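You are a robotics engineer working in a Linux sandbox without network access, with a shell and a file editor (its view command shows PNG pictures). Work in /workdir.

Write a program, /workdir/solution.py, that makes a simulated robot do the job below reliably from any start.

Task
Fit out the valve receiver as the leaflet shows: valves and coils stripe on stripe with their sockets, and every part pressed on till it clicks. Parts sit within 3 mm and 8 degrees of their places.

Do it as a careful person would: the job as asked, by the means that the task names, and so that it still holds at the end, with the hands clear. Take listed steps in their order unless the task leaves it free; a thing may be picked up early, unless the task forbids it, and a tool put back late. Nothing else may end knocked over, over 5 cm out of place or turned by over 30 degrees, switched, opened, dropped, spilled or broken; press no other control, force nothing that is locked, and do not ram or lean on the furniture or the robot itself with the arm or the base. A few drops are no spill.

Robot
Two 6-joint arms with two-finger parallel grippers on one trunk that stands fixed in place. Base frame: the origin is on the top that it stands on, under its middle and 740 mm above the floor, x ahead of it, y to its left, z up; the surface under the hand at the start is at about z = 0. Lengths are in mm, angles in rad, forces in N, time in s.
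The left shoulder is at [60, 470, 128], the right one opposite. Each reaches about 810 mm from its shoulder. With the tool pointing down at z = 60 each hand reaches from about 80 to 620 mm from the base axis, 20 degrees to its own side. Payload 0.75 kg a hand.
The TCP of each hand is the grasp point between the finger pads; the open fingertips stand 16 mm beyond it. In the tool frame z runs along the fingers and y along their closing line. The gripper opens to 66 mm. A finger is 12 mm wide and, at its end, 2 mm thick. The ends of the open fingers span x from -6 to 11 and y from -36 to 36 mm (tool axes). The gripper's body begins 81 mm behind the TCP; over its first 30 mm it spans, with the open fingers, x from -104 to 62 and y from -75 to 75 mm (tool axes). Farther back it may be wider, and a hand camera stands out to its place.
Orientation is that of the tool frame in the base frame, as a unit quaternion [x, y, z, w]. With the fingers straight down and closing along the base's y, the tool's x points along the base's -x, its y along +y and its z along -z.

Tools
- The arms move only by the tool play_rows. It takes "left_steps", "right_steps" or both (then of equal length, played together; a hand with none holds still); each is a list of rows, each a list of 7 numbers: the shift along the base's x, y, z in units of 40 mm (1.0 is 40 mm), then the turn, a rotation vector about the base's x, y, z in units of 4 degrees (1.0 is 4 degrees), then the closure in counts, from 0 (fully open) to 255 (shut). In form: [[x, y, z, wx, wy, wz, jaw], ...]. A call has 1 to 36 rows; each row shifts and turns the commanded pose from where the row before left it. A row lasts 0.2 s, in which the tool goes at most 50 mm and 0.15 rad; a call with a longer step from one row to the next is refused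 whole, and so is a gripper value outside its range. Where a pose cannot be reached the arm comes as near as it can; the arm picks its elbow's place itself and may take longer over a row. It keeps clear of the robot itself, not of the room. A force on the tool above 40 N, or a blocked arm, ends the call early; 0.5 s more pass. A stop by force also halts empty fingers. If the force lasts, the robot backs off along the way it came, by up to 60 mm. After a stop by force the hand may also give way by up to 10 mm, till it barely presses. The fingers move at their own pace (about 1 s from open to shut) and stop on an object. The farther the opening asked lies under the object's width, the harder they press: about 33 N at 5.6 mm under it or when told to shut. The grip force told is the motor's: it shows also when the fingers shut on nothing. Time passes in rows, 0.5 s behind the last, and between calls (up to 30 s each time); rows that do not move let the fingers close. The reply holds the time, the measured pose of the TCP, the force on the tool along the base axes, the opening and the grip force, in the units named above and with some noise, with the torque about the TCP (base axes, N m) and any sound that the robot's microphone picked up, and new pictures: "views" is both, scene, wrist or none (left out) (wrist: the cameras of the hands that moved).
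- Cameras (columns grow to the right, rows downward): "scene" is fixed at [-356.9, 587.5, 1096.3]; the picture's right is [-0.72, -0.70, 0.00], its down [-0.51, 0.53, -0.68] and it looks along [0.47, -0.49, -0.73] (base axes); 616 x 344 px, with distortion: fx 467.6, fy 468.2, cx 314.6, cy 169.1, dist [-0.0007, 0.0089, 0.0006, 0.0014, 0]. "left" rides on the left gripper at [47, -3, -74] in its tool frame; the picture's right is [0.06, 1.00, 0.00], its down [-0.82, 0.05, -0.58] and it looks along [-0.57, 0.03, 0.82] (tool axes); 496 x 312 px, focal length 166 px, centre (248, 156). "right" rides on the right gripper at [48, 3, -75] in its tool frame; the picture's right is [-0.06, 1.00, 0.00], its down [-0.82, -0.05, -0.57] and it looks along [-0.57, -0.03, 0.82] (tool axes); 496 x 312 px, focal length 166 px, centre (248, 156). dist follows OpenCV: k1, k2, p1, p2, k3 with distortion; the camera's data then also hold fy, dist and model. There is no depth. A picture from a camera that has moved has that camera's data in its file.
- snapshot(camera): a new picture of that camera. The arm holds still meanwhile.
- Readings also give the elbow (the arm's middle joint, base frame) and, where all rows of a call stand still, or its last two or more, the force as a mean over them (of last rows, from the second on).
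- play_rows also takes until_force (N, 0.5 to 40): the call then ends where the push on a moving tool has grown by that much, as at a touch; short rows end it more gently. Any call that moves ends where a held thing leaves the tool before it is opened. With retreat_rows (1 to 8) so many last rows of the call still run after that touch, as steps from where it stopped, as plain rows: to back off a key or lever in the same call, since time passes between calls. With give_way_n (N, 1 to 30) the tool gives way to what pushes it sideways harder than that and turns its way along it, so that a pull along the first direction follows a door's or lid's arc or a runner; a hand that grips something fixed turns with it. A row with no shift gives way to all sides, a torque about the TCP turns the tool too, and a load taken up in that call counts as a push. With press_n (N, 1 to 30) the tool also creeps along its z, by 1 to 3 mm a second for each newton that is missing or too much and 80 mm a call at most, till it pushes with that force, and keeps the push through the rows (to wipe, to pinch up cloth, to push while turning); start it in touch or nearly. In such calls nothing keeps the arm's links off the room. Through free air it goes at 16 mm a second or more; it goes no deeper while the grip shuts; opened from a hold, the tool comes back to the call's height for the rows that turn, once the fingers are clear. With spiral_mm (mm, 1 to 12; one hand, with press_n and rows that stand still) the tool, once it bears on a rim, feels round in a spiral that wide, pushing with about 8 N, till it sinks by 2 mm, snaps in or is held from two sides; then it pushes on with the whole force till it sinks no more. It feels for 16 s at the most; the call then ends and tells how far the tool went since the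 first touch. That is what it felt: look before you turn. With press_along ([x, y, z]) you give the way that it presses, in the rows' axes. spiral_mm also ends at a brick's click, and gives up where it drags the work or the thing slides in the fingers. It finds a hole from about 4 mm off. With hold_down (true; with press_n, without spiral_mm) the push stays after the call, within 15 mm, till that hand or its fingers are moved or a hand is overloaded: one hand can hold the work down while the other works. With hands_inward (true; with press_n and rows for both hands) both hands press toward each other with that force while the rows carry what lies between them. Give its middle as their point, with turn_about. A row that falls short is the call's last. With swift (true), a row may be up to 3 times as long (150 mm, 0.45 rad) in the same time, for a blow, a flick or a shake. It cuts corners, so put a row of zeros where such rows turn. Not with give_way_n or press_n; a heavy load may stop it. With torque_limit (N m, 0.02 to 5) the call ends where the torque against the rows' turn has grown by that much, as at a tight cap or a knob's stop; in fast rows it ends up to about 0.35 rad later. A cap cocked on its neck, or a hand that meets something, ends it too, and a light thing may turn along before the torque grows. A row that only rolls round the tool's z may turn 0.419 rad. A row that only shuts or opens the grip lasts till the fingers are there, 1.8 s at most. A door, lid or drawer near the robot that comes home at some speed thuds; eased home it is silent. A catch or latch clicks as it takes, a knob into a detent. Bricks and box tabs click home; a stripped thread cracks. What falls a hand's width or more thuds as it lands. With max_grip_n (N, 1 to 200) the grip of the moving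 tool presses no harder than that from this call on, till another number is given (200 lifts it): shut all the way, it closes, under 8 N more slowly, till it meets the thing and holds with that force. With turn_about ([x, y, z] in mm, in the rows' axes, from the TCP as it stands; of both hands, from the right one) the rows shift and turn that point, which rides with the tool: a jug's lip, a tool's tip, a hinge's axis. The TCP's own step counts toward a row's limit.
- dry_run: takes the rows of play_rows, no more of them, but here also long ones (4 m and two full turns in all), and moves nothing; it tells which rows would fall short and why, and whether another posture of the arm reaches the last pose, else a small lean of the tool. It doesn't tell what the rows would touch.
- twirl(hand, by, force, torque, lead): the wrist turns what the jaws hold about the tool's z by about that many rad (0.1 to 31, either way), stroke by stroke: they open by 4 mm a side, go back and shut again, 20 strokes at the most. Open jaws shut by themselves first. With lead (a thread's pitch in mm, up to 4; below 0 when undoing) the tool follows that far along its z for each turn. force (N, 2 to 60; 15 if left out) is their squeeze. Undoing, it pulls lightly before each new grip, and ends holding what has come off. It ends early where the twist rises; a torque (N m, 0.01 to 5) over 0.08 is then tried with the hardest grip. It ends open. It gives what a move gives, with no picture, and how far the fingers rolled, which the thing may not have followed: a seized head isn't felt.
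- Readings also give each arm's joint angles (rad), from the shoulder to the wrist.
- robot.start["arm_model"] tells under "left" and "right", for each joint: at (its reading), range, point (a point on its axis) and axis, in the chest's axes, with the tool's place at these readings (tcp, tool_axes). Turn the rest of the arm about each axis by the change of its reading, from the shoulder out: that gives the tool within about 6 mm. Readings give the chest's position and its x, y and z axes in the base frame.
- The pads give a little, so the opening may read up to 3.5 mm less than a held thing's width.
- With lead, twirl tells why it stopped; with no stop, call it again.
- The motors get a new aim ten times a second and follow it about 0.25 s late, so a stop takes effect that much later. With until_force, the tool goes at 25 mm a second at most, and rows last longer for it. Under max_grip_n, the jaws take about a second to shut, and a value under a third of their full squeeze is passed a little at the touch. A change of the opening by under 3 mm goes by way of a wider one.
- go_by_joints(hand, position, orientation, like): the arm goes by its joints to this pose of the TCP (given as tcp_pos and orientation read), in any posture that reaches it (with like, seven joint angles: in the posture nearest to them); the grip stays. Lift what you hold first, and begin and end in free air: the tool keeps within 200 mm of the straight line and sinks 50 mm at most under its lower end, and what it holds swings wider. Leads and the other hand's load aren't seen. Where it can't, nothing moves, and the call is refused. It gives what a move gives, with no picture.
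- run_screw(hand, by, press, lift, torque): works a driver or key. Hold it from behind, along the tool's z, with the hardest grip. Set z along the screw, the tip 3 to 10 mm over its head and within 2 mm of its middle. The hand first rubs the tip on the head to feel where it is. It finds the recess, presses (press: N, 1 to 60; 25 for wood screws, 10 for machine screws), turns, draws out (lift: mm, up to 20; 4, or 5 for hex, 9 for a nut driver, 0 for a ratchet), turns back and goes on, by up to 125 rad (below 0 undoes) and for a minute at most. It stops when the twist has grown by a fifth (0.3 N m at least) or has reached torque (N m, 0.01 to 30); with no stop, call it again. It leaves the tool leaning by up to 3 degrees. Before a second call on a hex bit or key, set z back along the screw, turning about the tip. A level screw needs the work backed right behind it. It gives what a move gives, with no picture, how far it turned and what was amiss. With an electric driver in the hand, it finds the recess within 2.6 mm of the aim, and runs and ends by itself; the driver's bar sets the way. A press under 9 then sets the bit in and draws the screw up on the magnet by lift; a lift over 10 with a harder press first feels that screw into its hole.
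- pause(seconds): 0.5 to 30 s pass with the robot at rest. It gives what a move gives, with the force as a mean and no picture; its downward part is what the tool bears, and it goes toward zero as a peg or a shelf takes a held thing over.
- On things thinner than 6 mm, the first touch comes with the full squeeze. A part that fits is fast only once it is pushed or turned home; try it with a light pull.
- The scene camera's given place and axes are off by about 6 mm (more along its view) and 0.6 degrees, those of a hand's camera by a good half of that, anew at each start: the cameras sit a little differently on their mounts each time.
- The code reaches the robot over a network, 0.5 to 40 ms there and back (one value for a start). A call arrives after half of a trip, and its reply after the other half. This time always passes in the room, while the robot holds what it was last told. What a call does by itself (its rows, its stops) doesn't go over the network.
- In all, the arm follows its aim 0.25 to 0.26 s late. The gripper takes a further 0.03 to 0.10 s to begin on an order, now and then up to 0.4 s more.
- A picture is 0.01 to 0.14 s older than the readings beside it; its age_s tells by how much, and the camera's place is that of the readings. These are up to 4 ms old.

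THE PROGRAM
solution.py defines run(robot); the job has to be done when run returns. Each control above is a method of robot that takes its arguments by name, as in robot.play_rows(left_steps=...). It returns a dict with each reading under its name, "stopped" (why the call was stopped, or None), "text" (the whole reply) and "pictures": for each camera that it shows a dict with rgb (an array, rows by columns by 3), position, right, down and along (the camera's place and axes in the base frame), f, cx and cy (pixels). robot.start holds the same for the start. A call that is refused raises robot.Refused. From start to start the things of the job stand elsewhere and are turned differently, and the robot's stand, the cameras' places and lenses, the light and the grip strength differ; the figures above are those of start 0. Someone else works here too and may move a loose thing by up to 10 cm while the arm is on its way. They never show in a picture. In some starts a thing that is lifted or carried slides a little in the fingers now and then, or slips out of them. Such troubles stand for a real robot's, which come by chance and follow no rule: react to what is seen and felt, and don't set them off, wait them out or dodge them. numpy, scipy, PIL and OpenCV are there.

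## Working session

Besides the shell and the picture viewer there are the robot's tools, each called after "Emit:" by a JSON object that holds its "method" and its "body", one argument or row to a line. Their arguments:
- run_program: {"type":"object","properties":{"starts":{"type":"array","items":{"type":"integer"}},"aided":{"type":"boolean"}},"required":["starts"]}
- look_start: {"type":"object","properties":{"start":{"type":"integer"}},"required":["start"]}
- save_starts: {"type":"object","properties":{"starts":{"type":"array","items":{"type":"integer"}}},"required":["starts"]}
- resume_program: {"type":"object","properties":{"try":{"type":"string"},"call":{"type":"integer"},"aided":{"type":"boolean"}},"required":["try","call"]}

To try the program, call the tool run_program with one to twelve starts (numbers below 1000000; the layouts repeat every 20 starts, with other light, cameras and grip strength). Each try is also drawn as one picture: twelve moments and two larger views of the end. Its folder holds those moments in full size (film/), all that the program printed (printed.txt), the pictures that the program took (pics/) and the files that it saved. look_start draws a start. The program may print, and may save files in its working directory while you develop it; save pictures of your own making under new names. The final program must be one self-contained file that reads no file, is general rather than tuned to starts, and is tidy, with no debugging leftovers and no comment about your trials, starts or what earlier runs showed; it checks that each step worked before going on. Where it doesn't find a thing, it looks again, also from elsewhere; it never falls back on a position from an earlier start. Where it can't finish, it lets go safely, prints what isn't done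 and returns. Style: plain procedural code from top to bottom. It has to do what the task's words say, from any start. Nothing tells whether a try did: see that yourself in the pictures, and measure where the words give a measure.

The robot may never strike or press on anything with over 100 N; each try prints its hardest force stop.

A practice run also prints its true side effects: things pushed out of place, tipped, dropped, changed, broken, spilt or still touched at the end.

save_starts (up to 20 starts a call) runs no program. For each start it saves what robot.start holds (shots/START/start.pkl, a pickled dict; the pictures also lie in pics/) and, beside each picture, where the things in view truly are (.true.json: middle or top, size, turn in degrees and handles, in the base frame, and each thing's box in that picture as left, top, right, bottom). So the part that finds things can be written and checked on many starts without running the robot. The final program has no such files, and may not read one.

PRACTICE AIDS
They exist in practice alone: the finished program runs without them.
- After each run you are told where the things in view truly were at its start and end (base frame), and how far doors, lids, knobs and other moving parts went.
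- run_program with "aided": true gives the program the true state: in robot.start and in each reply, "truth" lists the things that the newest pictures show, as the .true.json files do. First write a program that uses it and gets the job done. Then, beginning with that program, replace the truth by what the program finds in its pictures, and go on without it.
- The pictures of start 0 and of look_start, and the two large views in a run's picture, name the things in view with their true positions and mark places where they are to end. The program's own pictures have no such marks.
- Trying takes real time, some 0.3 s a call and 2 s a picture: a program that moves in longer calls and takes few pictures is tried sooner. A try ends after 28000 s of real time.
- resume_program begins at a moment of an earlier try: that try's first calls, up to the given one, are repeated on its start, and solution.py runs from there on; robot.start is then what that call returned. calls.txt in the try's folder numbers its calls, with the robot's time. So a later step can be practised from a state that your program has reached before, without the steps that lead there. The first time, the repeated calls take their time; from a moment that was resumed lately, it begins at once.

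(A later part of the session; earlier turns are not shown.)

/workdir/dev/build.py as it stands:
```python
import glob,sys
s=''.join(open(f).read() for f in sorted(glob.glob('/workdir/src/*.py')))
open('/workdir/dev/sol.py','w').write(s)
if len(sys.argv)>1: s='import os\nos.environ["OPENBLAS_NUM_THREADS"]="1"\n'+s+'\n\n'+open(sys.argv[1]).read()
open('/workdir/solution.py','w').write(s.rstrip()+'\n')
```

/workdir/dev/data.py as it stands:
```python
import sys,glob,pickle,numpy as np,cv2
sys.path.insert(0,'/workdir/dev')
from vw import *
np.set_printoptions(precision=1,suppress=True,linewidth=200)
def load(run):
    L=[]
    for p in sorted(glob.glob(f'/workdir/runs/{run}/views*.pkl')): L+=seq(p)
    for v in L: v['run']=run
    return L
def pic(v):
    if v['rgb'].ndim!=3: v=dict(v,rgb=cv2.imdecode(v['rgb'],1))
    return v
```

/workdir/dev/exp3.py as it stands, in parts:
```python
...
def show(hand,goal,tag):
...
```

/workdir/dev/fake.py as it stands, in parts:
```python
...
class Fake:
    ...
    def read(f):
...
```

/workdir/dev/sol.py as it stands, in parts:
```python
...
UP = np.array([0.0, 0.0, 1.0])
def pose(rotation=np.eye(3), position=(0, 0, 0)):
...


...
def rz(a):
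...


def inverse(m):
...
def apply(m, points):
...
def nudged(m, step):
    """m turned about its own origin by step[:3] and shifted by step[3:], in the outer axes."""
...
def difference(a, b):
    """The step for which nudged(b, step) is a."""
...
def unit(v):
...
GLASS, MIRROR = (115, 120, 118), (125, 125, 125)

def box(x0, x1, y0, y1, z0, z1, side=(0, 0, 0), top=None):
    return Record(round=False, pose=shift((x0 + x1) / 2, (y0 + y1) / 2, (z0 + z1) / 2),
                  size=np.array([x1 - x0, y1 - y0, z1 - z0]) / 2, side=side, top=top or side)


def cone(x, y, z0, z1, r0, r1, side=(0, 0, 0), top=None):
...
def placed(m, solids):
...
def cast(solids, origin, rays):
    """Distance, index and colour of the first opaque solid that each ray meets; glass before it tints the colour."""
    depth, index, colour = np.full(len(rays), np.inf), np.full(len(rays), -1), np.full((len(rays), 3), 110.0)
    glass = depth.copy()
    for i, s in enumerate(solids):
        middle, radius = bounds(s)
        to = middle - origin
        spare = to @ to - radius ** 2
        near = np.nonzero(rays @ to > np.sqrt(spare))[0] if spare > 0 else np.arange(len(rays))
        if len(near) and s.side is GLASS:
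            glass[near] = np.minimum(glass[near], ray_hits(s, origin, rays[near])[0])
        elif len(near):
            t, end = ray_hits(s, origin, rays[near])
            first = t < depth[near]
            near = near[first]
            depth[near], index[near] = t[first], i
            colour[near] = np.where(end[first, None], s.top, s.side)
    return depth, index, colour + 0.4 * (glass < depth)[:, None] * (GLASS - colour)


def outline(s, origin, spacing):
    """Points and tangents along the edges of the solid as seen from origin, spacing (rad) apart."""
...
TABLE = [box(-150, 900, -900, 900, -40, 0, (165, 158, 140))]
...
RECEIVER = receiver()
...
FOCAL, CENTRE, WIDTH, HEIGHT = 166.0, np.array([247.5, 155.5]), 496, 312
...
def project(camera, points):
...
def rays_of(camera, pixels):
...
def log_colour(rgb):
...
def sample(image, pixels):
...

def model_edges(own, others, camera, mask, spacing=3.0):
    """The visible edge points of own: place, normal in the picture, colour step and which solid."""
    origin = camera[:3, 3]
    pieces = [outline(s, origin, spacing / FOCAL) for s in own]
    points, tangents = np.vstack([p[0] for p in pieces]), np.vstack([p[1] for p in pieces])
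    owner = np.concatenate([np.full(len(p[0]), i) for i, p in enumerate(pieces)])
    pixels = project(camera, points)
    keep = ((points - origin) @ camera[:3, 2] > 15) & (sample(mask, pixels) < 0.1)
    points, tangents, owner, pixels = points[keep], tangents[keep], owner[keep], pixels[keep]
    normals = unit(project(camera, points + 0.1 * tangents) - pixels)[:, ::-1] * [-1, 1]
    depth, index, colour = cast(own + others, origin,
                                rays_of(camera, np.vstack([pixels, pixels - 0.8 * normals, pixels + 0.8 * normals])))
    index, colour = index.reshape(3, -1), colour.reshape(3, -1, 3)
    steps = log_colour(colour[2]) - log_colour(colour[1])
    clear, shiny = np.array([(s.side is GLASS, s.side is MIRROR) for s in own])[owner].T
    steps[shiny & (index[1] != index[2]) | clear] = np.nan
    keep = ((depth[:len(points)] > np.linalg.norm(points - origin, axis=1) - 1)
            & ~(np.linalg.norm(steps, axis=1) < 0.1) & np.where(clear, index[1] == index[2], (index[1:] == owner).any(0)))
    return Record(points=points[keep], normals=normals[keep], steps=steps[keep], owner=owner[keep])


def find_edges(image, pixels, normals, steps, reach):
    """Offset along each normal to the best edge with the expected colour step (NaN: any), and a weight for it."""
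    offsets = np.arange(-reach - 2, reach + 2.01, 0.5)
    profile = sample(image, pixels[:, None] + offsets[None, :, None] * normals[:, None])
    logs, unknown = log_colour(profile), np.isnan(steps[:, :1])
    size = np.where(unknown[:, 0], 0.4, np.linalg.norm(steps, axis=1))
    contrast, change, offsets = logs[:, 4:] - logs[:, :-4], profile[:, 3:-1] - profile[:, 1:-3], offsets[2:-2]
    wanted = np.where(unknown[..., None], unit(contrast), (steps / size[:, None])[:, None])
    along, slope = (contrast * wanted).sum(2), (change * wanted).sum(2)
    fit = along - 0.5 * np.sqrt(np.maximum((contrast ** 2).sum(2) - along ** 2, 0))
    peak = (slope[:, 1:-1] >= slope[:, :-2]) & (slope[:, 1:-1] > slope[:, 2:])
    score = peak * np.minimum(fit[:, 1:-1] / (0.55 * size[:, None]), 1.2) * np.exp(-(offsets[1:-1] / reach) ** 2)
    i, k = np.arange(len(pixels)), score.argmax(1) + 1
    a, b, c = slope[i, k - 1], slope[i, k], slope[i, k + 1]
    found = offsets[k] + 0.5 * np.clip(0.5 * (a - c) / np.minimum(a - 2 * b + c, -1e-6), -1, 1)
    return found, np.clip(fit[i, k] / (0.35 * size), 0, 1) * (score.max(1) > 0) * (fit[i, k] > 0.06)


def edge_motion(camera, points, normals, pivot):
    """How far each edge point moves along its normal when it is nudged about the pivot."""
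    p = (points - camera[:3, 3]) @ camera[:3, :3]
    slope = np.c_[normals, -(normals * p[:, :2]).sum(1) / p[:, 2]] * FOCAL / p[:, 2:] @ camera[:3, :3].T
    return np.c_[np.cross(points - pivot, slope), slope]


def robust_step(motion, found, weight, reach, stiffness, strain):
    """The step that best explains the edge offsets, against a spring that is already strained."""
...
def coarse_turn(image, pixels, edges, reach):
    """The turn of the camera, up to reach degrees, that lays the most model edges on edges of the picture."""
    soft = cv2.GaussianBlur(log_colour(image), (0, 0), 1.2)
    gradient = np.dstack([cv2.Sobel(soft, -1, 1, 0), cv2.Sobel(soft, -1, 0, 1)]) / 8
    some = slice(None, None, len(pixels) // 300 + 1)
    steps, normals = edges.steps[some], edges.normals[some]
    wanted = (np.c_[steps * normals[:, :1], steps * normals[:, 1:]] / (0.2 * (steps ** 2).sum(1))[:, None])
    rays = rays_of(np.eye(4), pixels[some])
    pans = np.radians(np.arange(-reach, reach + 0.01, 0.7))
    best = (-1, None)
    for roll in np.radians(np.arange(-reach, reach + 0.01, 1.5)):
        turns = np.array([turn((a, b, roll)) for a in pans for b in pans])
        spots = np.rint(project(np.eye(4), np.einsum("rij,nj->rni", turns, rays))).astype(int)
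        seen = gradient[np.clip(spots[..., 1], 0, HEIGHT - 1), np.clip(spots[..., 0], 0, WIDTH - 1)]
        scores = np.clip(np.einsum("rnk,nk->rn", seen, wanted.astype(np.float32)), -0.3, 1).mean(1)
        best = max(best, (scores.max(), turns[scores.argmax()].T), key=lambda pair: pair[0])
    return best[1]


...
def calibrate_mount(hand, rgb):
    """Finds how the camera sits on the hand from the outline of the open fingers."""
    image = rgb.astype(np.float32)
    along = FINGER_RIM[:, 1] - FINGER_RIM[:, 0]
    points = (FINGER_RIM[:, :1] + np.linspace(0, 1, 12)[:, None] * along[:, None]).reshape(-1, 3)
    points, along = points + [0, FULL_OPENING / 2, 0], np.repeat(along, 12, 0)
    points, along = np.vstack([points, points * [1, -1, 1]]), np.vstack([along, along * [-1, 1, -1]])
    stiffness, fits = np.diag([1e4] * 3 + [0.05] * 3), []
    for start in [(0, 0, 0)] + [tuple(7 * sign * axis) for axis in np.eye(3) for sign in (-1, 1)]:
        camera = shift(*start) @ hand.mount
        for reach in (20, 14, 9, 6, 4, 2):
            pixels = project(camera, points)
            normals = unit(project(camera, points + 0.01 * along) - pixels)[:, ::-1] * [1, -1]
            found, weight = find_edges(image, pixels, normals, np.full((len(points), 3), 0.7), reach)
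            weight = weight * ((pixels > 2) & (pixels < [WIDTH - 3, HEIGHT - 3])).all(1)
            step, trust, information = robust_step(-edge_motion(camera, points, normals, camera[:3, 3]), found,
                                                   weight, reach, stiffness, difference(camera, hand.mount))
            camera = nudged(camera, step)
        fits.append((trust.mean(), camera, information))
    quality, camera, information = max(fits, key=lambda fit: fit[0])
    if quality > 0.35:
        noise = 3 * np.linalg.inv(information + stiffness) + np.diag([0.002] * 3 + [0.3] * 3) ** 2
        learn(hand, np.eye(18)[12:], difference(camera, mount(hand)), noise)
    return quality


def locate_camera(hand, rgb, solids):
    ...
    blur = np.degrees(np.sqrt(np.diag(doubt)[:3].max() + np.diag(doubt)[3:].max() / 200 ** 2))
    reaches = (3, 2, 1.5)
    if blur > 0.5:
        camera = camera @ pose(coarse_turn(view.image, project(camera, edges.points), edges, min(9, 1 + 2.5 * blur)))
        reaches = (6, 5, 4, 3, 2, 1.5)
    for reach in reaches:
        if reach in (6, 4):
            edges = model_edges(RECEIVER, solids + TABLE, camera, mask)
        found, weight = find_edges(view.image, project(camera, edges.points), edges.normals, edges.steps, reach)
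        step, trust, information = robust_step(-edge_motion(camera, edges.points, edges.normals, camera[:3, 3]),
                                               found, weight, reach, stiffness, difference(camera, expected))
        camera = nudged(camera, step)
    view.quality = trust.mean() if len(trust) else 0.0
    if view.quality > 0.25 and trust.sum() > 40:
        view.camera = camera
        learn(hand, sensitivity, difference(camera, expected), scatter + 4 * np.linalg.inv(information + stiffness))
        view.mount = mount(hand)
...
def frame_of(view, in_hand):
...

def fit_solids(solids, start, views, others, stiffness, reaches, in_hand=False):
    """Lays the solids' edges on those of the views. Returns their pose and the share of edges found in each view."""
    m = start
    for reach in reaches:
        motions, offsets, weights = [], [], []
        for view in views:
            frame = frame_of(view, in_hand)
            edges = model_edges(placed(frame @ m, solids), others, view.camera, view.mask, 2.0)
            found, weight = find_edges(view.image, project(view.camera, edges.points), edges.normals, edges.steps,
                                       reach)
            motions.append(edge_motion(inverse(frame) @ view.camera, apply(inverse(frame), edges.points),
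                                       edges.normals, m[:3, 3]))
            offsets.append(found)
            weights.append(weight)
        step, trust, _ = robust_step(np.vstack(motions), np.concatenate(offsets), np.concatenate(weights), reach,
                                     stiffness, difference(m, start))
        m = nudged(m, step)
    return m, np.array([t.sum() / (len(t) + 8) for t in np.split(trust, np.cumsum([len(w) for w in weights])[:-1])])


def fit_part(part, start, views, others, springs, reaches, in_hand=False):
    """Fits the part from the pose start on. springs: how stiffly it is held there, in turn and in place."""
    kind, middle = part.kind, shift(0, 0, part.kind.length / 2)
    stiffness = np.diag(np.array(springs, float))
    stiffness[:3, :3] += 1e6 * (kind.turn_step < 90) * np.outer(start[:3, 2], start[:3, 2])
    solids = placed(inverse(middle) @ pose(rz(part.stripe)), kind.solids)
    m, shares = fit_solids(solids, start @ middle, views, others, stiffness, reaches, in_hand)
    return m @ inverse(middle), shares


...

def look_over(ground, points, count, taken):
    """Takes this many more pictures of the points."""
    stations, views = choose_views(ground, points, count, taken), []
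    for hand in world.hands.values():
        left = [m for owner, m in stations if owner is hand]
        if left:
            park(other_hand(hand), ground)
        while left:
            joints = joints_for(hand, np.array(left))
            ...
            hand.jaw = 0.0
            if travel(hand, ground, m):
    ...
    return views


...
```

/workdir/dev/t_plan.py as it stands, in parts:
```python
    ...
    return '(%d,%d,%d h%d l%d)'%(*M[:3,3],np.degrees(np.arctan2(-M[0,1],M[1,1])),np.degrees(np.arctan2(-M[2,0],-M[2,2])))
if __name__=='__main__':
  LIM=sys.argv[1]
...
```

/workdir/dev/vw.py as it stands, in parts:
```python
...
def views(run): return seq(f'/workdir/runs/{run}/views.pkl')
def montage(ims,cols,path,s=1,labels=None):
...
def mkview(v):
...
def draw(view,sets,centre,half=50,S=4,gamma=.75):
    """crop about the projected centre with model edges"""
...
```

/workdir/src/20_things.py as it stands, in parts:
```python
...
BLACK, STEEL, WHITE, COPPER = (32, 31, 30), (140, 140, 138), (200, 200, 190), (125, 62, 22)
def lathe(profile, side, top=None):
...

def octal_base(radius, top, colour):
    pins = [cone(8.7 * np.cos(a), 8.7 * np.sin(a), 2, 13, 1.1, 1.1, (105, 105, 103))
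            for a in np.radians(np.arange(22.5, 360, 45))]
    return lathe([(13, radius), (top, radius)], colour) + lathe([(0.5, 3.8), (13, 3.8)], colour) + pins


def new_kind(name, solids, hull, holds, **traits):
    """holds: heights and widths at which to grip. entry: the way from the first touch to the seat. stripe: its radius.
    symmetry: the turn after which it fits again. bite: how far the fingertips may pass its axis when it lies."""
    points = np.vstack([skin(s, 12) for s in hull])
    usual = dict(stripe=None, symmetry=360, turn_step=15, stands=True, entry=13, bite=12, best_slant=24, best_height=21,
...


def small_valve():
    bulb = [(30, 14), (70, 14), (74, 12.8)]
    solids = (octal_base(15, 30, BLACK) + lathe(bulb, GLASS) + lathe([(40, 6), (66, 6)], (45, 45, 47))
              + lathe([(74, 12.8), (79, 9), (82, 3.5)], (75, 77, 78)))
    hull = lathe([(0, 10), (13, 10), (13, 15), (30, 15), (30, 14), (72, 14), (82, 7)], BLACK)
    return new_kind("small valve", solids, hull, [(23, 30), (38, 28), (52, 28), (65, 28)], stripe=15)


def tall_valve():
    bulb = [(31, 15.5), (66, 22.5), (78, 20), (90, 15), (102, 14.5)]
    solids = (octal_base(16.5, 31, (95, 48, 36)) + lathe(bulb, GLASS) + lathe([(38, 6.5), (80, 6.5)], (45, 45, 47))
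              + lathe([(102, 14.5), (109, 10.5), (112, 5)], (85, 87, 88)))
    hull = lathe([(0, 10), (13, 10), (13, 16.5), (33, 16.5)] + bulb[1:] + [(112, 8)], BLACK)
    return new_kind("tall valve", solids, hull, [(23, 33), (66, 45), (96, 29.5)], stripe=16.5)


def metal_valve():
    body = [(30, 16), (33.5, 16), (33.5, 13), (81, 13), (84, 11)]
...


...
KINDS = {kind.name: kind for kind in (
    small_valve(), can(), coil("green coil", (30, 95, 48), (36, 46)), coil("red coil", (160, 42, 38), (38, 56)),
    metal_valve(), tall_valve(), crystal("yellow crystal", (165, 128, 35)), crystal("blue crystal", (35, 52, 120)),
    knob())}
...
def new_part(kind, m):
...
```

View /workdir/v/a.png

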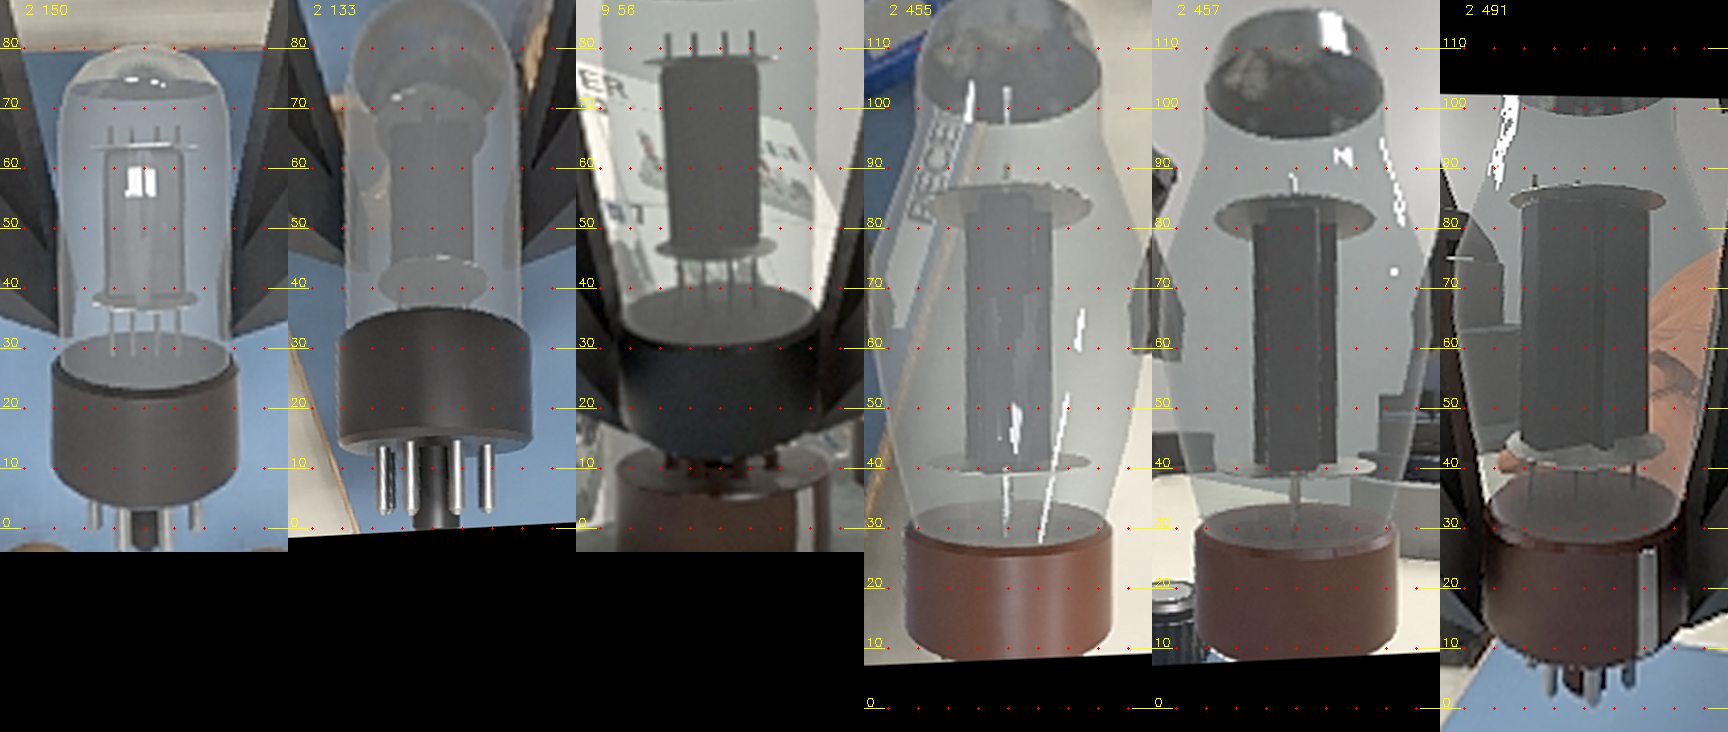

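```bash
cd /workdir; cat > /tmp/a.py <<'E'
import sys;sys.path.insert(0,'/workdir/dev')
from data import *
from sol import *
px=np.stack(np.meshgrid(np.arange(4,496,6.),np.arange(4,312,6.)),-1).reshape(-1,2)
for k in (2,9,0,19):
    L=load('014_start%d'%k)
    if k==2: print(L[0]['truth'][0])
    for side in ('left','right'):
        rows=[]
        for v in [v for v in L if v['side']==side and not v['held']][:40]:
            v=pic(v);V=mkview(v);rays=rays_of(V.camera,px);d,i,c=cast(RECEIVER+TABLE,V.camera[:3,3],rays);P=V.camera[:3,3]+rays*np.minimum(d,1e4)[:,None];m=sample(V.image,px);ok=sample(V.mask,px)<.1
            sets=[ok&(i==len(RECEIVER))&(P[:,0]>80)&(P[:,0]<560)&(abs(P[:,1]+60)<340),ok&(i==0),ok&(i==1)&(P[:,2]>58)]
            rows.append([np.median(m[s],0) if s.sum()>40 else [np.nan]*3 for s in sets])
        rows=np.array(rows);print(k,side,'table/board/deck',np.nanmedian(rows,0).round(0).tolist(),'sd log',np.nanstd(np.log(rows[...,1]),0).round(2).tolist(),'chroma sd',np.nanstd(np.log(rows[...,0]/rows[...,2]),0).round(2).tolist())
        if side=='left': print('   ',rows[:12,:,1].T.round(0).tolist())
E
python3 /tmp/a.py 2>&1 | sed 's/\.0//g'
```

```text
{'name': 'small valve', 'centre': [305, 188, 24], 'size': [30, 30, 82], 'yaw': 71, 'tilt': 91, 'foot_top_z': [8, 40]}
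2 left table/board/deck [[210, 201, 181], [91, 114, 136], [136, 142, 138]] sd log [0.22, 0.11, 09] chroma sd [0.13, 04, 01]
    [[223, 196, 164, 181, 207, 154, 132, 244, 241, 229, nan, nan], [109, 105, 103, 106, 109, 95, 91, 103, 107, 96, nan, nan], [143, 132, 168, 125, nan, 156, 148, nan, 147, nan, nan, nan]]
2 right table/board/deck [[198, 189, 171], [86, 109, 134], [127, 133, 130]] sd log [0.1, 0.1, 0.19] chroma sd [01, 03, 01]
9 left table/board/deck [[164, 156, 136], [73, 93, 112], [102, 104, 98]] sd log [0.17, 09, 0.17] chroma sd [02, 02, 01]
    [[191, 188, 163, 167, 175, 168, 154, 187, 139, 145, 118, 134], [97, 88, 105, 88, 93, 107, 100, 92, 109, 107, 89, 90], [123, 96, nan, 89, 116, 118, 156, 77, 124, nan, 104, 136]]
9 right table/board/deck [[185, 170, 144], [77, 90, 102], [122, 120, 112]] sd log [0.21, 0.13, 0.15] chroma sd [01, 07, 01]
0 left table/board/deck [[125, 119, 100], [62, 80, 92], [90, 93, 85]] sd log [0.17, 0.11, 07] chroma sd [04, 03, 01]
    [[155, 140, 144, 154, 121, 148, 140, 95, 130, 120, 118, 108], [70, 75, 76, 88, 70, 80, 87, 68, 80, 87, 85, 69], [88, 86, 86, 96, 105, 87, 93, 100, nan, 98, nan, nan]]
0 right table/board/deck [[154, 148, 126], [68, 86, 100], [108, 114, 105]] sd log [0.16, 0.15, 0.16] chroma sd [02, 04, 02]
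19 left table/board/deck [[136, 126, 108], [61, 76, 91], [82, 82, 77]] sd log [0.19, 08, 0.11] chroma sd [02, 04, 01]
    [[146, 138, 133, 147, 126, 111, 92, 123, 128, 125, 121, 146], [65, 69, 86, 80, 72, 72, 66, 63, 70, 73, 72, 79], [79, 71, nan, 73, 74, 74, 91, nan, nan, 79, 60, 87]]
19 right table/board/deck [[140, 130, 110], [58, 71, 80], [102, 100, 93]] sd log [0.15, 0.13, 0.28] chroma sd [04, 04, 02]
```

```bash
cd /workdir; cp -r src src_v1; python3 - <<'E'
import re
def sub(path,old,new):
    s=open(path).read();assert s.count(old)==1,(path,old,s.count(old));open(path,'w').write(s.replace(old,new))
def between(path,a,b,new):
    s=open(path).read();i=s.index(a);j=s.index(b,i) if b else len(s);open(path,'w').write(s[:i]+new+s[j:])
g='src/10_geometry.py'
sub(g,'''each ray meets; glass before it tints the colour."""''','''each ray meets, and whether glass is before it."""''')
sub(g,'''    return depth, index, colour + 0.4 * (glass < depth)[:, None] * (GLASS - colour)
''','''    return depth, index, np.where((glass < depth)[:, None], tinted(colour), colour), glass < depth
''')
sub(g,'''def box(x0''','''def tinted(colour):
    return colour + 0.4 * (GLASS - colour)


def box(x0''')
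c='src/40_cameras.py'
between(c,'def model_edges','def edge_motion','''def model_edges(own, others, camera, mask, spacing=3.0):
    """The visible edge points of own, their outward normals in the picture, and what lies inside and outside."""
    origin = camera[:3, 3]
    pieces = [outline(s, origin, spacing / FOCAL) for s in own]
    points, tangents = np.vstack([p[0] for p in pieces]), np.vstack([p[1] for p in pieces])
    owner = np.concatenate([np.full(len(p[0]), i) for i, p in enumerate(pieces)])
    pixels = project(camera, points)
    keep = ((points - origin) @ camera[:3, 2] > 15) & (sample(mask, pixels) < 0.1)
    points, tangents, owner, pixels = points[keep], tangents[keep], owner[keep], pixels[keep]
    normals = unit(project(camera, points + 0.1 * tangents) - pixels)[:, ::-1] * [-1, 1]
    rays = rays_of(camera, np.vstack([pixels, pixels - 0.8 * normals, pixels + 0.8 * normals]))
    depth, index, colour, glassy = (a.reshape((3, len(points)) + a.shape[1:]) for a in cast(own + others, origin, rays))
    clear, shiny = np.array([(s.side is GLASS, s.side is MIRROR) for s in own])[owner].T
    flip, i = np.where(clear, glassy[2], index[2] == owner), np.arange(len(points))
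    inner, outer = (1 + flip, i), (2 - flip, i)
    foreign = (index[outer] < 0) | (index[outer] >= len(own))
    stark = np.linalg.norm(log_colour(colour[1]) - log_colour(colour[2]), axis=1) > 0.1
    keep = np.where(clear, glassy[inner] & ~glassy[outer] & (index[1] == index[2]) & foreign,
                    (index[inner] == owner) & (foreign | stark | shiny & (index[1] != index[2])))
    keep &= depth[0] > np.linalg.norm(points - origin, axis=1) - 1
    edges = dict(points=points, normals=np.where(flip[:, None], -normals, normals), inner=colour[inner],
                 outer=colour[outer], foreign=foreign, clear=clear, shiny=shiny, owner=owner)
    return Record(**{name: values[keep] for name, values in edges.items()})


def find_edges(image, pixels, edges, reach):
    """Offset along each normal to the edge that is most like the expected one, a weight for it, and how well such an
    edge would show there. What lies behind the model is taken from the picture."""
    offsets = np.arange(-reach - 2.5, reach + 2.51, 0.5)
    profile = sample(image, pixels[:, None] + offsets[None, :, None] * edges.normals[:, None])
    logs, behind, offsets = log_colour(profile), profile[:, 8:], offsets[4:-4]
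    contrast, change = logs[:, 6:-2] - logs[:, 2:-6], profile[:, 5:-3] - profile[:, 3:-5]
    steps = (np.where(edges.foreign[:, None, None], logs[:, 8:], log_colour(edges.outer)[:, None])
             - log_colour(np.where(edges.clear[:, None, None], tinted(behind), edges.inner[:, None])))
    steps = np.where(edges.shiny[:, None, None], 0.45 * unit(contrast), steps)
    size, wanted = np.linalg.norm(steps, axis=2), unit(steps)
    along, slope = (contrast * wanted).sum(2), (change * wanted).sum(2)
    fit = along - 0.5 * np.sqrt(np.maximum((contrast ** 2).sum(2) - along ** 2, 0))
    likeness = np.minimum(fit / (0.5 * np.maximum(size, 0.25)), 1.2)
    peak = (slope[:, 1:-1] >= slope[:, :-2]) & (slope[:, 1:-1] > slope[:, 2:])
    score = peak * likeness[:, 1:-1] * np.exp(-(offsets[1:-1] / reach) ** 2)
    i, k = np.arange(len(pixels)), score.argmax(1) + 1
    a, b, c = slope[i, k - 1], slope[i, k], slope[i, k + 1]
    found = offsets[k] + 0.5 * np.clip(0.5 * (a - c) / np.minimum(a - 2 * b + c, -1e-6), -1, 1)
    weight = np.clip(2 * likeness[i, k] - 0.4, 0, 1) * (score.max(1) > 0)
    return found, weight, np.maximum(np.clip(size[:, len(offsets) // 2] / 0.35, 0, 1) ** 2, weight)


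''')
sub(c,"steps, normals = edges.steps[some], edges.normals[some]","steps, normals = (log_colour(edges.outer) - log_colour(edges.inner))[some], edges.normals[some]")
sub(c,"(0.2 * (steps ** 2).sum(1))[:, None])","(0.2 * (steps ** 2).sum(1) + 0.004)[:, None])")
sub(c,"found, weight = find_edges(image, pixels, normals, np.full((len(points), 3), 0.7), reach)","""edges = Record(normals=normals, inner=0 * normals[:, :1] + BLACK, outer=0 * normals[:, :1] + (85, 85, 85),
                           **dict.fromkeys(("foreign", "clear", "shiny"), np.zeros(len(points), bool)))
            found, weight, _ = find_edges(image, pixels, edges, reach)""")
sub(c,"found, weight = find_edges(view.image, project(camera, edges.points), edges.normals, edges.steps, reach)","found, weight, _ = find_edges(view.image, project(camera, edges.points), edges, reach)")
f='src/45_fitting.py'
between(f,'def fit_solids','def fit_part','''def fit_solids(solids, start, views, others, stiffness, reaches, in_hand=False):
    """Lays the solids' edges on those of the views. Returns their pose and the share of edges found in each view."""
    m = start
    for reach in reaches:
        motions, matches = [], []
        for view in views:
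            frame = frame_of(view, in_hand)
            edges = model_edges(placed(frame @ m, solids), others, view.camera, view.mask, 2.0)
            matches.append(find_edges(view.image, project(view.camera, edges.points), edges, reach))
            motions.append(edge_motion(inverse(frame) @ view.camera, apply(inverse(frame), edges.points),
                                       edges.normals, m[:3, 3]))
        found, weight, _ = np.hstack(matches)
        step = robust_step(np.vstack(motions), found, weight, reach, stiffness, difference(m, start))[0]
        m = nudged(m, step)
    return m, np.array([weight @ np.exp(-(found - motion @ step) ** 2) / (showing.sum() + 10)
                        for motion, (found, weight, showing) in zip(motions, matches)])


''')
t='src/20_things.py'
between(t,'def octal_base','def new_kind','''def octal_base(radius, top, colour):
    return lathe([(13, radius), (top, radius)], colour) + lathe([(0, 3.8), (13, 3.8)], colour)


def electrodes(low, high, width, depth, mica):
    discs = [cone(0, 0, z - 0.2, z + 0.2, mica, mica, (95, 95, 92)) for z in (low, high)]
    return discs + [box(-width / 2, width / 2, -depth / 2, depth / 2, low, high, (35, 35, 37))]


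''')
between(t,'def small_valve','def metal_valve','''def small_valve():
    solids = (octal_base(15, 30, BLACK) + lathe([(30, 14), (70, 14), (74, 12.8)], GLASS) + electrodes(41, 66, 13, 7, 9)
              + lathe([(74, 12.8), (79, 9), (82, 3.5)], (60, 62, 63)))
    hull = lathe([(0, 10), (13, 10), (13, 15), (30, 15), (30, 14), (72, 14), (82, 7)], BLACK)
    return new_kind("small valve", solids, hull, [(23, 30), (38, 28), (52, 28), (65, 28)], stripe=15)


def tall_valve():
    bulb = [(31, 15.5), (50, 20), (64, 22), (78, 19.5), (92, 15), (102, 14.3)]
    solids = (octal_base(16.5, 31, (75, 36, 28)) + lathe(bulb, GLASS) + electrodes(40.5, 82, 20, 12, 13.2)
              + lathe([(102, 14.3), (109, 10.5), (112, 5)], (60, 62, 63)))
    hull = lathe([(0, 10), (13, 10), (13, 16.5), (33, 16.5)] + bulb[1:] + [(112, 8)], BLACK)
    return new_kind("tall valve", solids, hull, [(23, 33), (64, 44), (96, 29.5)], stripe=16.5)


''')
E
python3 dev/build.py dev/aided.py
cat > dev/t_dims.py <<'E'
# joint fit of a kind's dimensions and the poses in close views
import sys;sys.path.insert(0,'/workdir/dev')
from data import *
from sol import *
cv2.setNumThreads(1)
ALL=sum([load(r) for r in ('014_start2','014_start9','014_start0','014_start19')],[])
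def items(name,limit=45):
    K=KINDS[name];out=[]
    for v in ALL:
        if v['q']<.28 or v['by']=='look_over' and 0: continue
        cands=[(v['camera']@inverse(v['mount'])@v['held'][1],v['held'][2],True)] if v['held'] and v['held'][0]==name else []
        cands+=[(m,s,False) for n,m,s,seated,h in v['parts'] if n==name and not h]
        for m,s,held in cands:
            c=apply(m,UP*K.length/2);T=[t for t in v['truth'] if t['name']==name and np.linalg.norm(c-t['centre'])<9]
            px=project(v['camera'],c)
            if T and np.linalg.norm(c-v['camera'][:3,3])<135 and 60<px[0]<436 and 15<px[1]<230 and (held or px[1]<130):
                m=m.copy();m[:3,3]+=T[0]['centre']-c;out.append(Record(v=v,m=m@pose(rz(s)),c=np.array(T[0]['centre'],float),held=held,t=T[0]))
    H=[o for o in out if o.held];R=[o for o in out if not o.held];out=H[::len(H)//limit+1]+R[::len(R)//20+1]
    for o in out:
        o.view=mkview(pic(o.v));o.others=RECEIVER+TABLE+[s for n,m,_,_,h in o.v['parts'] if not h and np.linalg.norm(m[:3,3]-o.m[:3,3])>20 for s in placed(m,KINDS[n].solids)]
    return out
def fields(s,P):
    p=(P-s.pose[:3,3])@s.pose[:3,:3];F=np.zeros((len(P),6,3))
    if s.round:
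        t=np.clip(p[:,2]/s.size[0],0,1)[:,None];out=unit(p*[1,1,0]);F[:,0]=(1-t)*UP;F[:,1]=t*UP;F[:,2]=(1-t)*out;F[:,3]=t*out
    else:
        for a in range(3): F[:,2*a,a]=p[:,a]<-s.size[a]+.01;F[:,2*a+1,a]=p[:,a]>s.size[a]-.01
    return F@s.pose[:3,:3].T
def run(name):
    K=KINDS[name];I=items(name);part=new_part(K,None);n=len(K.solids);A=np.eye(6*n+3)*np.r_[[.5]*6*n,[.3]*3];b=np.zeros(6*n+3);hit=np.zeros((n,2));sh=[];err=[]
    for o in I:
        o.m,s=fit_part(part,o.m,[o.view],o.others,(200,200,200,.3,.3,.3),(6,4,3,2,1.5));o.s=s[0];sh.append(s[0])
        m2,_=fit_part(part,o.m,[o.view],o.others,(200,200,200,.003,.003,.003),(2,1.5,1.5));los=unit(o.c-o.view.camera[:3,3]);d=apply(m2,UP*K.length/2)-o.c;err.append([d@los,np.linalg.norm(d-los*(d@los))])
    err=np.array(err);sh=np.array(sh);h=np.array([o.held for o in I])
    print('==',name,len(I),'share held %.2f rest %.2f p10 %.2f'%(np.median(sh[h]),np.median(sh[~h]) if (~h).any() else 0,np.percentile(sh,10)),'depth err held',np.percentile(err[h,0],[10,50,90]),'across',np.percentile(err[h,1],[50,90]))
    for o in I:
        if o.s<np.percentile(sh,25): continue
        own=placed(o.m,K.solids);cam=o.view.camera;e=model_edges(own,o.others,cam,o.view.mask,2.);f,w,show=find_edges(o.view.image,project(cam,e.points),e,3.5)
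        c=apply(o.m,UP*K.length/2);J=edge_motion(cam,e.points,e.normals,c);D=np.zeros((len(f),6*n+3))
        for i,s in enumerate(own):
            k=e.owner==i;D[k,6*i:6*i+6]=np.einsum('nkj,nj->nk',fields(s,e.points[k]),J[k,3:]);hit[i]+=(w*np.exp(-f**2))[k].sum(),show[k].sum()
        w=w/(1+(f/1.5)**2)**2*.3;X=np.c_[J,D];P=np.zeros((3,X.shape[1]));P[:,3:6]=np.eye(3);P[:,-3:]=-np.eye(3)
        H=X.T@(X*w[:,None])+P.T@P;g=X.T@(w*f)+P.T@(o.c-c);H[:3,:3]+=100*np.eye(3)+1e6*np.outer(o.m[:3,2],o.m[:3,2])*(K.turn_step<90)
        S=H[6:,:6]@np.linalg.inv(H[:6,:6]);A+=H[6:,6:]-S@H[:6,6:];b+=g[6:]-S@g[:6]
    x=np.linalg.solve(A,b);sd=np.sqrt(np.diag(np.linalg.inv(A)));print('   frame offset',x[-3:])
    for i,s in enumerate(K.solids):
        old=np.r_[s.pose[2,3],s.pose[2,3]+s.size[0],s.size[1:]] if s.round else np.c_[s.pose[:3,3]-s.size,s.pose[:3,3]+s.size].ravel()
        print('  ',i,'G' if s.side is GLASS else ' ',' '.join('%.1f%s'%(a,'>%.1f'%(a+d) if e<.45 else '') for a,d,e in zip(old,x[6*i:],sd[6*i:])),' hit %.2f n %d'%(hit[i,0]/(hit[i,1]+1e-6),hit[i,1]/len(I)))
    return I
if __name__=='__main__':
    for name in KINDS:
        if len(sys.argv)<2 or any(a in name for a in sys.argv[1:]): run(name)
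E
time python3 dev/t_dims.py
```

```text
== small valve 49 share held 0.53 rest 0.54 p10 0.30 depth err held [-2.5 -0.5  1.3] across [1.4 2.4]
   frame offset [-0.1  1.1  0.5]
   0   13.0>13.5 30.0>30.1 15.0>15.2 15.0>15.2  hit 0.53 n 52
   1   0.0>0.2 13.0 3.8>3.8 3.8>3.9  hit 0.47 n 6
   2 G 30.0 70.0>70.4 14.0>14.3 14.0>14.0  hit 0.80 n 23
   3 G 70.0>70.4 74.0 14.0>14.1 12.8>13.0  hit 0.75 n 6
   4   40.8 41.2>41.1 9.0 9.0>9.0  hit 0.43 n 20
   5   65.8 66.2>66.4 9.0 9.0>8.7  hit 0.49 n 24
   6   -6.5>-6.4 6.5>6.5 -3.5>-3.4 3.5>3.5 41.0>41.1 66.0>66.6  hit 0.61 n 38
   7   74.0>74.5 79.0>79.4 12.8>12.8 9.0>9.1  hit 0.43 n 38
   8   79.0>79.4 82.0>82.3 9.0>9.3 3.5>3.6  hit 0.51 n 15
== screening can 57 share held 0.58 rest 0.67 p10 0.53 depth err held [-1.5 -0.7  0.8] across [1.4 2.1]
   frame offset [-0.   0.8  0.1]
   0   0.0 91.5 21.0>21.2 21.0>21.0  hit 0.71 n 88
   1   91.5 93.0 21.0>20.9 19.5>19.5  hit 0.61 n 40
== green coil 19 share held 0.40 rest 0.48 p10 0.28 depth err held [-0.9  0.1  0.8] across [1.3 2.6]
   frame offset [ 0.1 -0.2 -0.3]
   0   13.0>14.1 30.0 15.0>15.2 15.0>15.2  hit 0.53 n 25
   1   0.0 13.0 3.8>3.6 3.8  hit 0.39 n 2
   2   30.0 77.0 14.6>14.9 14.6>14.8  hit 0.40 n 19
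   3   77.0>77.4 80.0>80.5 16.5>16.6 16.5>16.7  hit 0.52 n 36
   4   36.0>37.0 46.0>46.7 15.0>15.2 15.0>15.0  hit 0.39 n 32
== red coil 22 share held 0.45 rest 0.50 p10 0.39 depth err held [-2.6 -0.6  1.4] across [1.1 2.3]
   frame offset [-0.   0.9 -0. ]
   0   13.0 30.0 15.0>15.3 15.0>15.4  hit 0.46 n 27
   1   0.0 13.0 3.8>3.9 3.8  hit 0.27 n 6
   2   30.0 77.0 14.6>15.0 14.6>14.9  hit 0.69 n 13
   3   77.0 80.0 16.5>16.8 16.5>16.8  hit 0.82 n 26
   4   38.0 56.0 15.0>15.5 15.0>15.4  hit 0.33 n 42
== black metal valve 11 share held 0.65 rest 0.64 p10 0.59 depth err held [-0.3  0.6  1.4] across [1.4 2.4]
   frame offset [ 0.  -0.7  0.8]
   0   13.0 30.0 15.2>15.2 15.2  hit 0.69 n 22
   1   0.0 13.0 3.8 3.8  hit 0.40 n 1
   2   30.0 33.5 16.0 16.0>16.5  hit 0.32 n 5
   3   33.5 81.0 13.0>12.8 13.0>12.9  hit 0.88 n 48
   4   81.0 84.0 13.0>12.8 11.0>10.8  hit 0.62 n 30
== tall valve 7 share held 0.53 rest 0.00 p10 0.43 depth err held [-1.4 -0.5  1.4] across [1.4 1.8]
   frame offset [-0.3  0.1  0.8]
   0   13.0 31.0 16.5 16.5  hit 0.41 n 22
   1   0.0 13.0 3.8 3.8  hit 0.38 n 5
   2 G 31.0 50.0 15.5 20.0  hit 0.00 n 0
   3 G 50.0 64.0 20.0 22.0  hit 0.00 n 0
   4 G 64.0 78.0 22.0 19.5>19.8  hit 0.22 n 12
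   5 G 78.0 92.0 19.5>19.8 15.0>15.1  hit 0.53 n 29
   6 G 92.0 102.0 15.0>15.1 14.3>14.6  hit 0.66 n 13
   7   40.3 40.7 13.2 13.2>13.3  hit 0.55 n 23
   8   81.8 82.2 13.2 13.2>13.1  hit 0.74 n 20
   9   -10.0 10.0 -6.0 6.0 40.5 82.0  hit 0.43 n 79
   10   102.0 109.0 14.3 10.5  hit 0.96 n 16
   11   109.0 112.0 10.5 5.0  hit 0.00 n 0
== yellow crystal 20 share held 0.30 rest 0.58 p10 0.25 depth err held [-1.3  0.1  3.8] across [1.5 2.8]
   frame offset [-0.7 -1.3  1.1]
   0   -10.5>-10.2 10.5>10.2 -5.0 5.0 9.0>9.0 39.0  hit 0.50 n 43
   1   -8.0>-7.8 8.0>7.7 -5.1 5.1 15.5>15.5 35.5  hit 0.43 n 28
   2   0.0>-0.5 9.0 0.9>0.8 0.9>0.8  hit 0.43 n 13
   3   0.0>-0.6 9.0 0.9>0.8 0.9>0.8  hit 0.37 n 12
== blue crystal 15 share held 0.52 rest 0.62 p10 0.42 depth err held [1.5 3.4 4.1] across [1.1 1.6]
   frame offset [-0.9  0.3  0.7]
   0   -10.5>-10.1 10.5>10.3 -5.0 5.0 9.0>9.7 39.0  hit 0.63 n 33
   1   -8.0>-7.7 8.0>7.9 -5.1 5.1 15.5>16.2 35.5>35.0  hit 0.71 n 28
   2   0.0 9.0 0.9>0.8 0.9>0.9  hit 0.53 n 9
   3   0.0 9.0 0.9>0.8 0.9>0.9  hit 0.46 n 9
== fluted knob 22 share held 0.76 rest 0.66 p10 0.60 depth err held [-1.   0.   0.8] across [1.  1.8]
   frame offset [ 0.1 -0.1  0. ]
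   0   0.0 17.0 15.0>15.1 14.7  hit 0.84 n 16
   1   17.0 21.0 14.7>14.9 12.3>12.4  hit 0.68 n 21
   2   21.0 21.2 8.5 8.5>8.4  hit 0.94 n 33
real	0m10.117s
user	0m10.323s
sys	0m0.337s
```

```bash
cd /workdir; python3 - <<'E'
s=open('dev/t_dims.py').read()
s=s.replace("def run(name):\n    K=KINDS[name];I=items(name);","def run(name,I,show_it):\n    print=(lambda *a:0) if not show_it else __builtins__.print\n    K=KINDS[name];")
s=s.replace("hit[i,1]/len(I)))\n","""hit[i,1]/len(I)))
        new=old+x[6*i:6*i+len(old)]
        if s.round: new[1]=max(new[1],new[0]+.1);new[1]=new[0]+s.size[0] if s.size[0]<1 else new[1];K.solids[i]=cone(*s.pose[:2,3],*new,s.side,s.top)
        else: K.solids[i]=box(*new,s.side,s.top)
""")
s=s.replace("if len(sys.argv)<2 or any(a in name for a in sys.argv[1:]): run(name)","""if len(sys.argv)<2 or any(a in name for a in sys.argv[1:]):
            I=items(name)
            for r in range(7): run(name,I,r==6)
            for o in sorted(I,key=lambda o:o.s)[len(I)//6::len(I)//3][:2]: IM.append(draw(o.view,[(placed(o.m,KINDS[name].solids),o.others,(0,255,0))],o.c,62,3));LAB.append('%s %d %.2f'%(o.v['run'][9:],o.v['n'],o.s))
    montage(IM,5,'/workdir/v/a.png',1,LAB)""").replace("if __name__","IM=[];LAB=[]\nif __name__").replace("'>%.1f'%(a+d) if e<.45 else ''","'' if e<.5 else '?'").replace("v['q']<.28","v['q']<.2")
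open('dev/t_dims.py','w').write(s)
E
time python3 dev/t_dims.py valve coil crystal
```

```text
== small valve 38 share held 0.65 rest 0.63 p10 0.38 depth err held [-2.3 -0.5  0.8] across [1.6 2.7]
   frame offset [-0.1  1.1  0.5]
   0   14.6 30.6 15.2 15.4  hit 0.68 n 50
   1   1.3 12.5 3.7 3.4  hit 0.59 n 7
   2 G 30.0? 70.9 14.2 14.1  hit 0.87 n 24
   3 G 70.7 75.4 14.2 12.9  hit 0.75 n 9
   4   40.8? 41.2 9.0? 9.1  hit 0.55 n 20
   5   65.8? 66.2 9.0? 9.0  hit 0.59 n 19
   6   -6.3 6.4 -3.4 3.6 41.5 67.0  hit 0.66 n 46
   7   75.6 79.9 12.6 9.0  hit 0.65 n 41
   8   79.3 82.1 9.8 3.7  hit 0.64 n 10
== green coil 21 share held 0.49 rest 0.56 p10 0.31 depth err held [-0.6  0.3  2.5] across [1.2 2.7]
   frame offset [-0.2  0.2 -0.7]
   0   15.3 30.3? 15.7 15.3  hit 0.66 n 23
   1   1.1? 13.0? 3.6 4.4?  hit 0.61 n 1
   2   29.6? 76.8? 15.3 14.8  hit 0.59 n 20
   3   78.2 81.0 16.6 17.0  hit 0.61 n 33
   4   38.2 47.5? 15.4 14.6?  hit 0.44 n 14
== red coil 27 share held 0.53 rest 0.51 p10 0.46 depth err held [-1.3 -0.2  0.5] across [1.1 2.5]
   frame offset [-0.   0.9  0.5]
   0   14.6 29.6? 15.3 15.5  hit 0.69 n 28
   1   0.6? 13.4? 3.8 5.4  hit 0.39 n 10
   2   28.7? 77.0? 15.1 14.9  hit 0.85 n 14
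   3   77.8? 79.8 17.0 16.7  hit 0.88 n 25
   4   37.1 55.1 15.4 15.3  hit 0.36 n 44
== black metal valve 12 share held 0.76 rest 0.82 p10 0.65 depth err held [-0.9 -0.1  0.8] across [1.1 2. ]
   frame offset [-0.  -0.8  0.6]
   0   14.8? 30.0? 15.3 15.5?  hit 0.76 n 21
   1   -0.2? 13.0? 3.1? 3.9?  hit 0.52 n 1
   2   29.9? 33.7? 16.3 16.9  hit 0.91 n 5
   3   33.5? 80.8? 12.8 13.0  hit 0.92 n 38
   4   80.9? 84.6? 12.6 10.7  hit 0.82 n 35
== tall valve 8 share held 0.77 rest 0.00 p10 0.56 depth err held [-2.2 -1.  -0.3] across [1.7 2.4]
   frame offset [-0.8  0.3  0.9]
   0   14.8? 31.4 16.5? 15.5  hit 0.85 n 37
   1   0.9? 13.0? 3.7 4.4?  hit 0.56 n 8
   2 G 31.0? 50.0? 15.5? 20.0?  hit 0.00 n 0
   3 G 50.0? 64.0? 20.0? 22.0?  hit 0.00 n 0
   4 G 63.9? 78.2 22.0? 20.1  hit 0.62 n 13
   5 G 78.3? 90.6? 19.8 15.5  hit 0.86 n 27
   6 G 91.4? 102.0? 15.1 14.6  hit 0.88 n 11
   7   40.3? 40.7 13.2? 13.4  hit 0.62 n 28
   8   81.8? 82.2 13.2? 12.9  hit 0.87 n 20
   9   -10.2 9.3? -5.3? 4.7? 41.7? 82.6?  hit 0.78 n 76
   10   101.8? 109.0? 14.2? 10.5?  hit 0.96 n 16
   11   109.0? 112.0? 10.5? 5.0?  hit 0.00 n 0
== yellow crystal 21 share held 0.45 rest 0.67 p10 0.31 depth err held [-2.   0.4  1.1] across [2.1 3.2]
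   frame offset [-0.5 -1.4  1.6]
   0   -10.0 10.2 -5.4? 4.4? 9.7 37.9  hit 0.72 n 47
   1   -7.7 7.8 -5.1? 4.4? 15.8 34.8  hit 0.52 n 29
   2   -0.5 9.3 0.6 0.6  hit 0.57 n 14
   3   -0.6 9.4 0.5 0.6  hit 0.40 n 14
== blue crystal 15 share held 0.70 rest 0.70 p10 0.56 depth err held [-1.6  0.1  0.9] across [0.5 1.1]
   frame offset [-0.4  0.1  0.3]
   0   -10.2 10.2 -4.6? 4.9? 10.5 39.0  hit 0.80 n 37
   1   -7.7 7.9 -5.1? 5.5? 16.9 35.3  hit 0.93 n 27
   2   0.7 10.0? 0.8 0.8  hit 0.57 n 11
   3   1.5? 10.1? 0.7 1.2  hit 0.43 n 9
real	0m45.308s
user	0m47.933s
sys	0m0.364s
```

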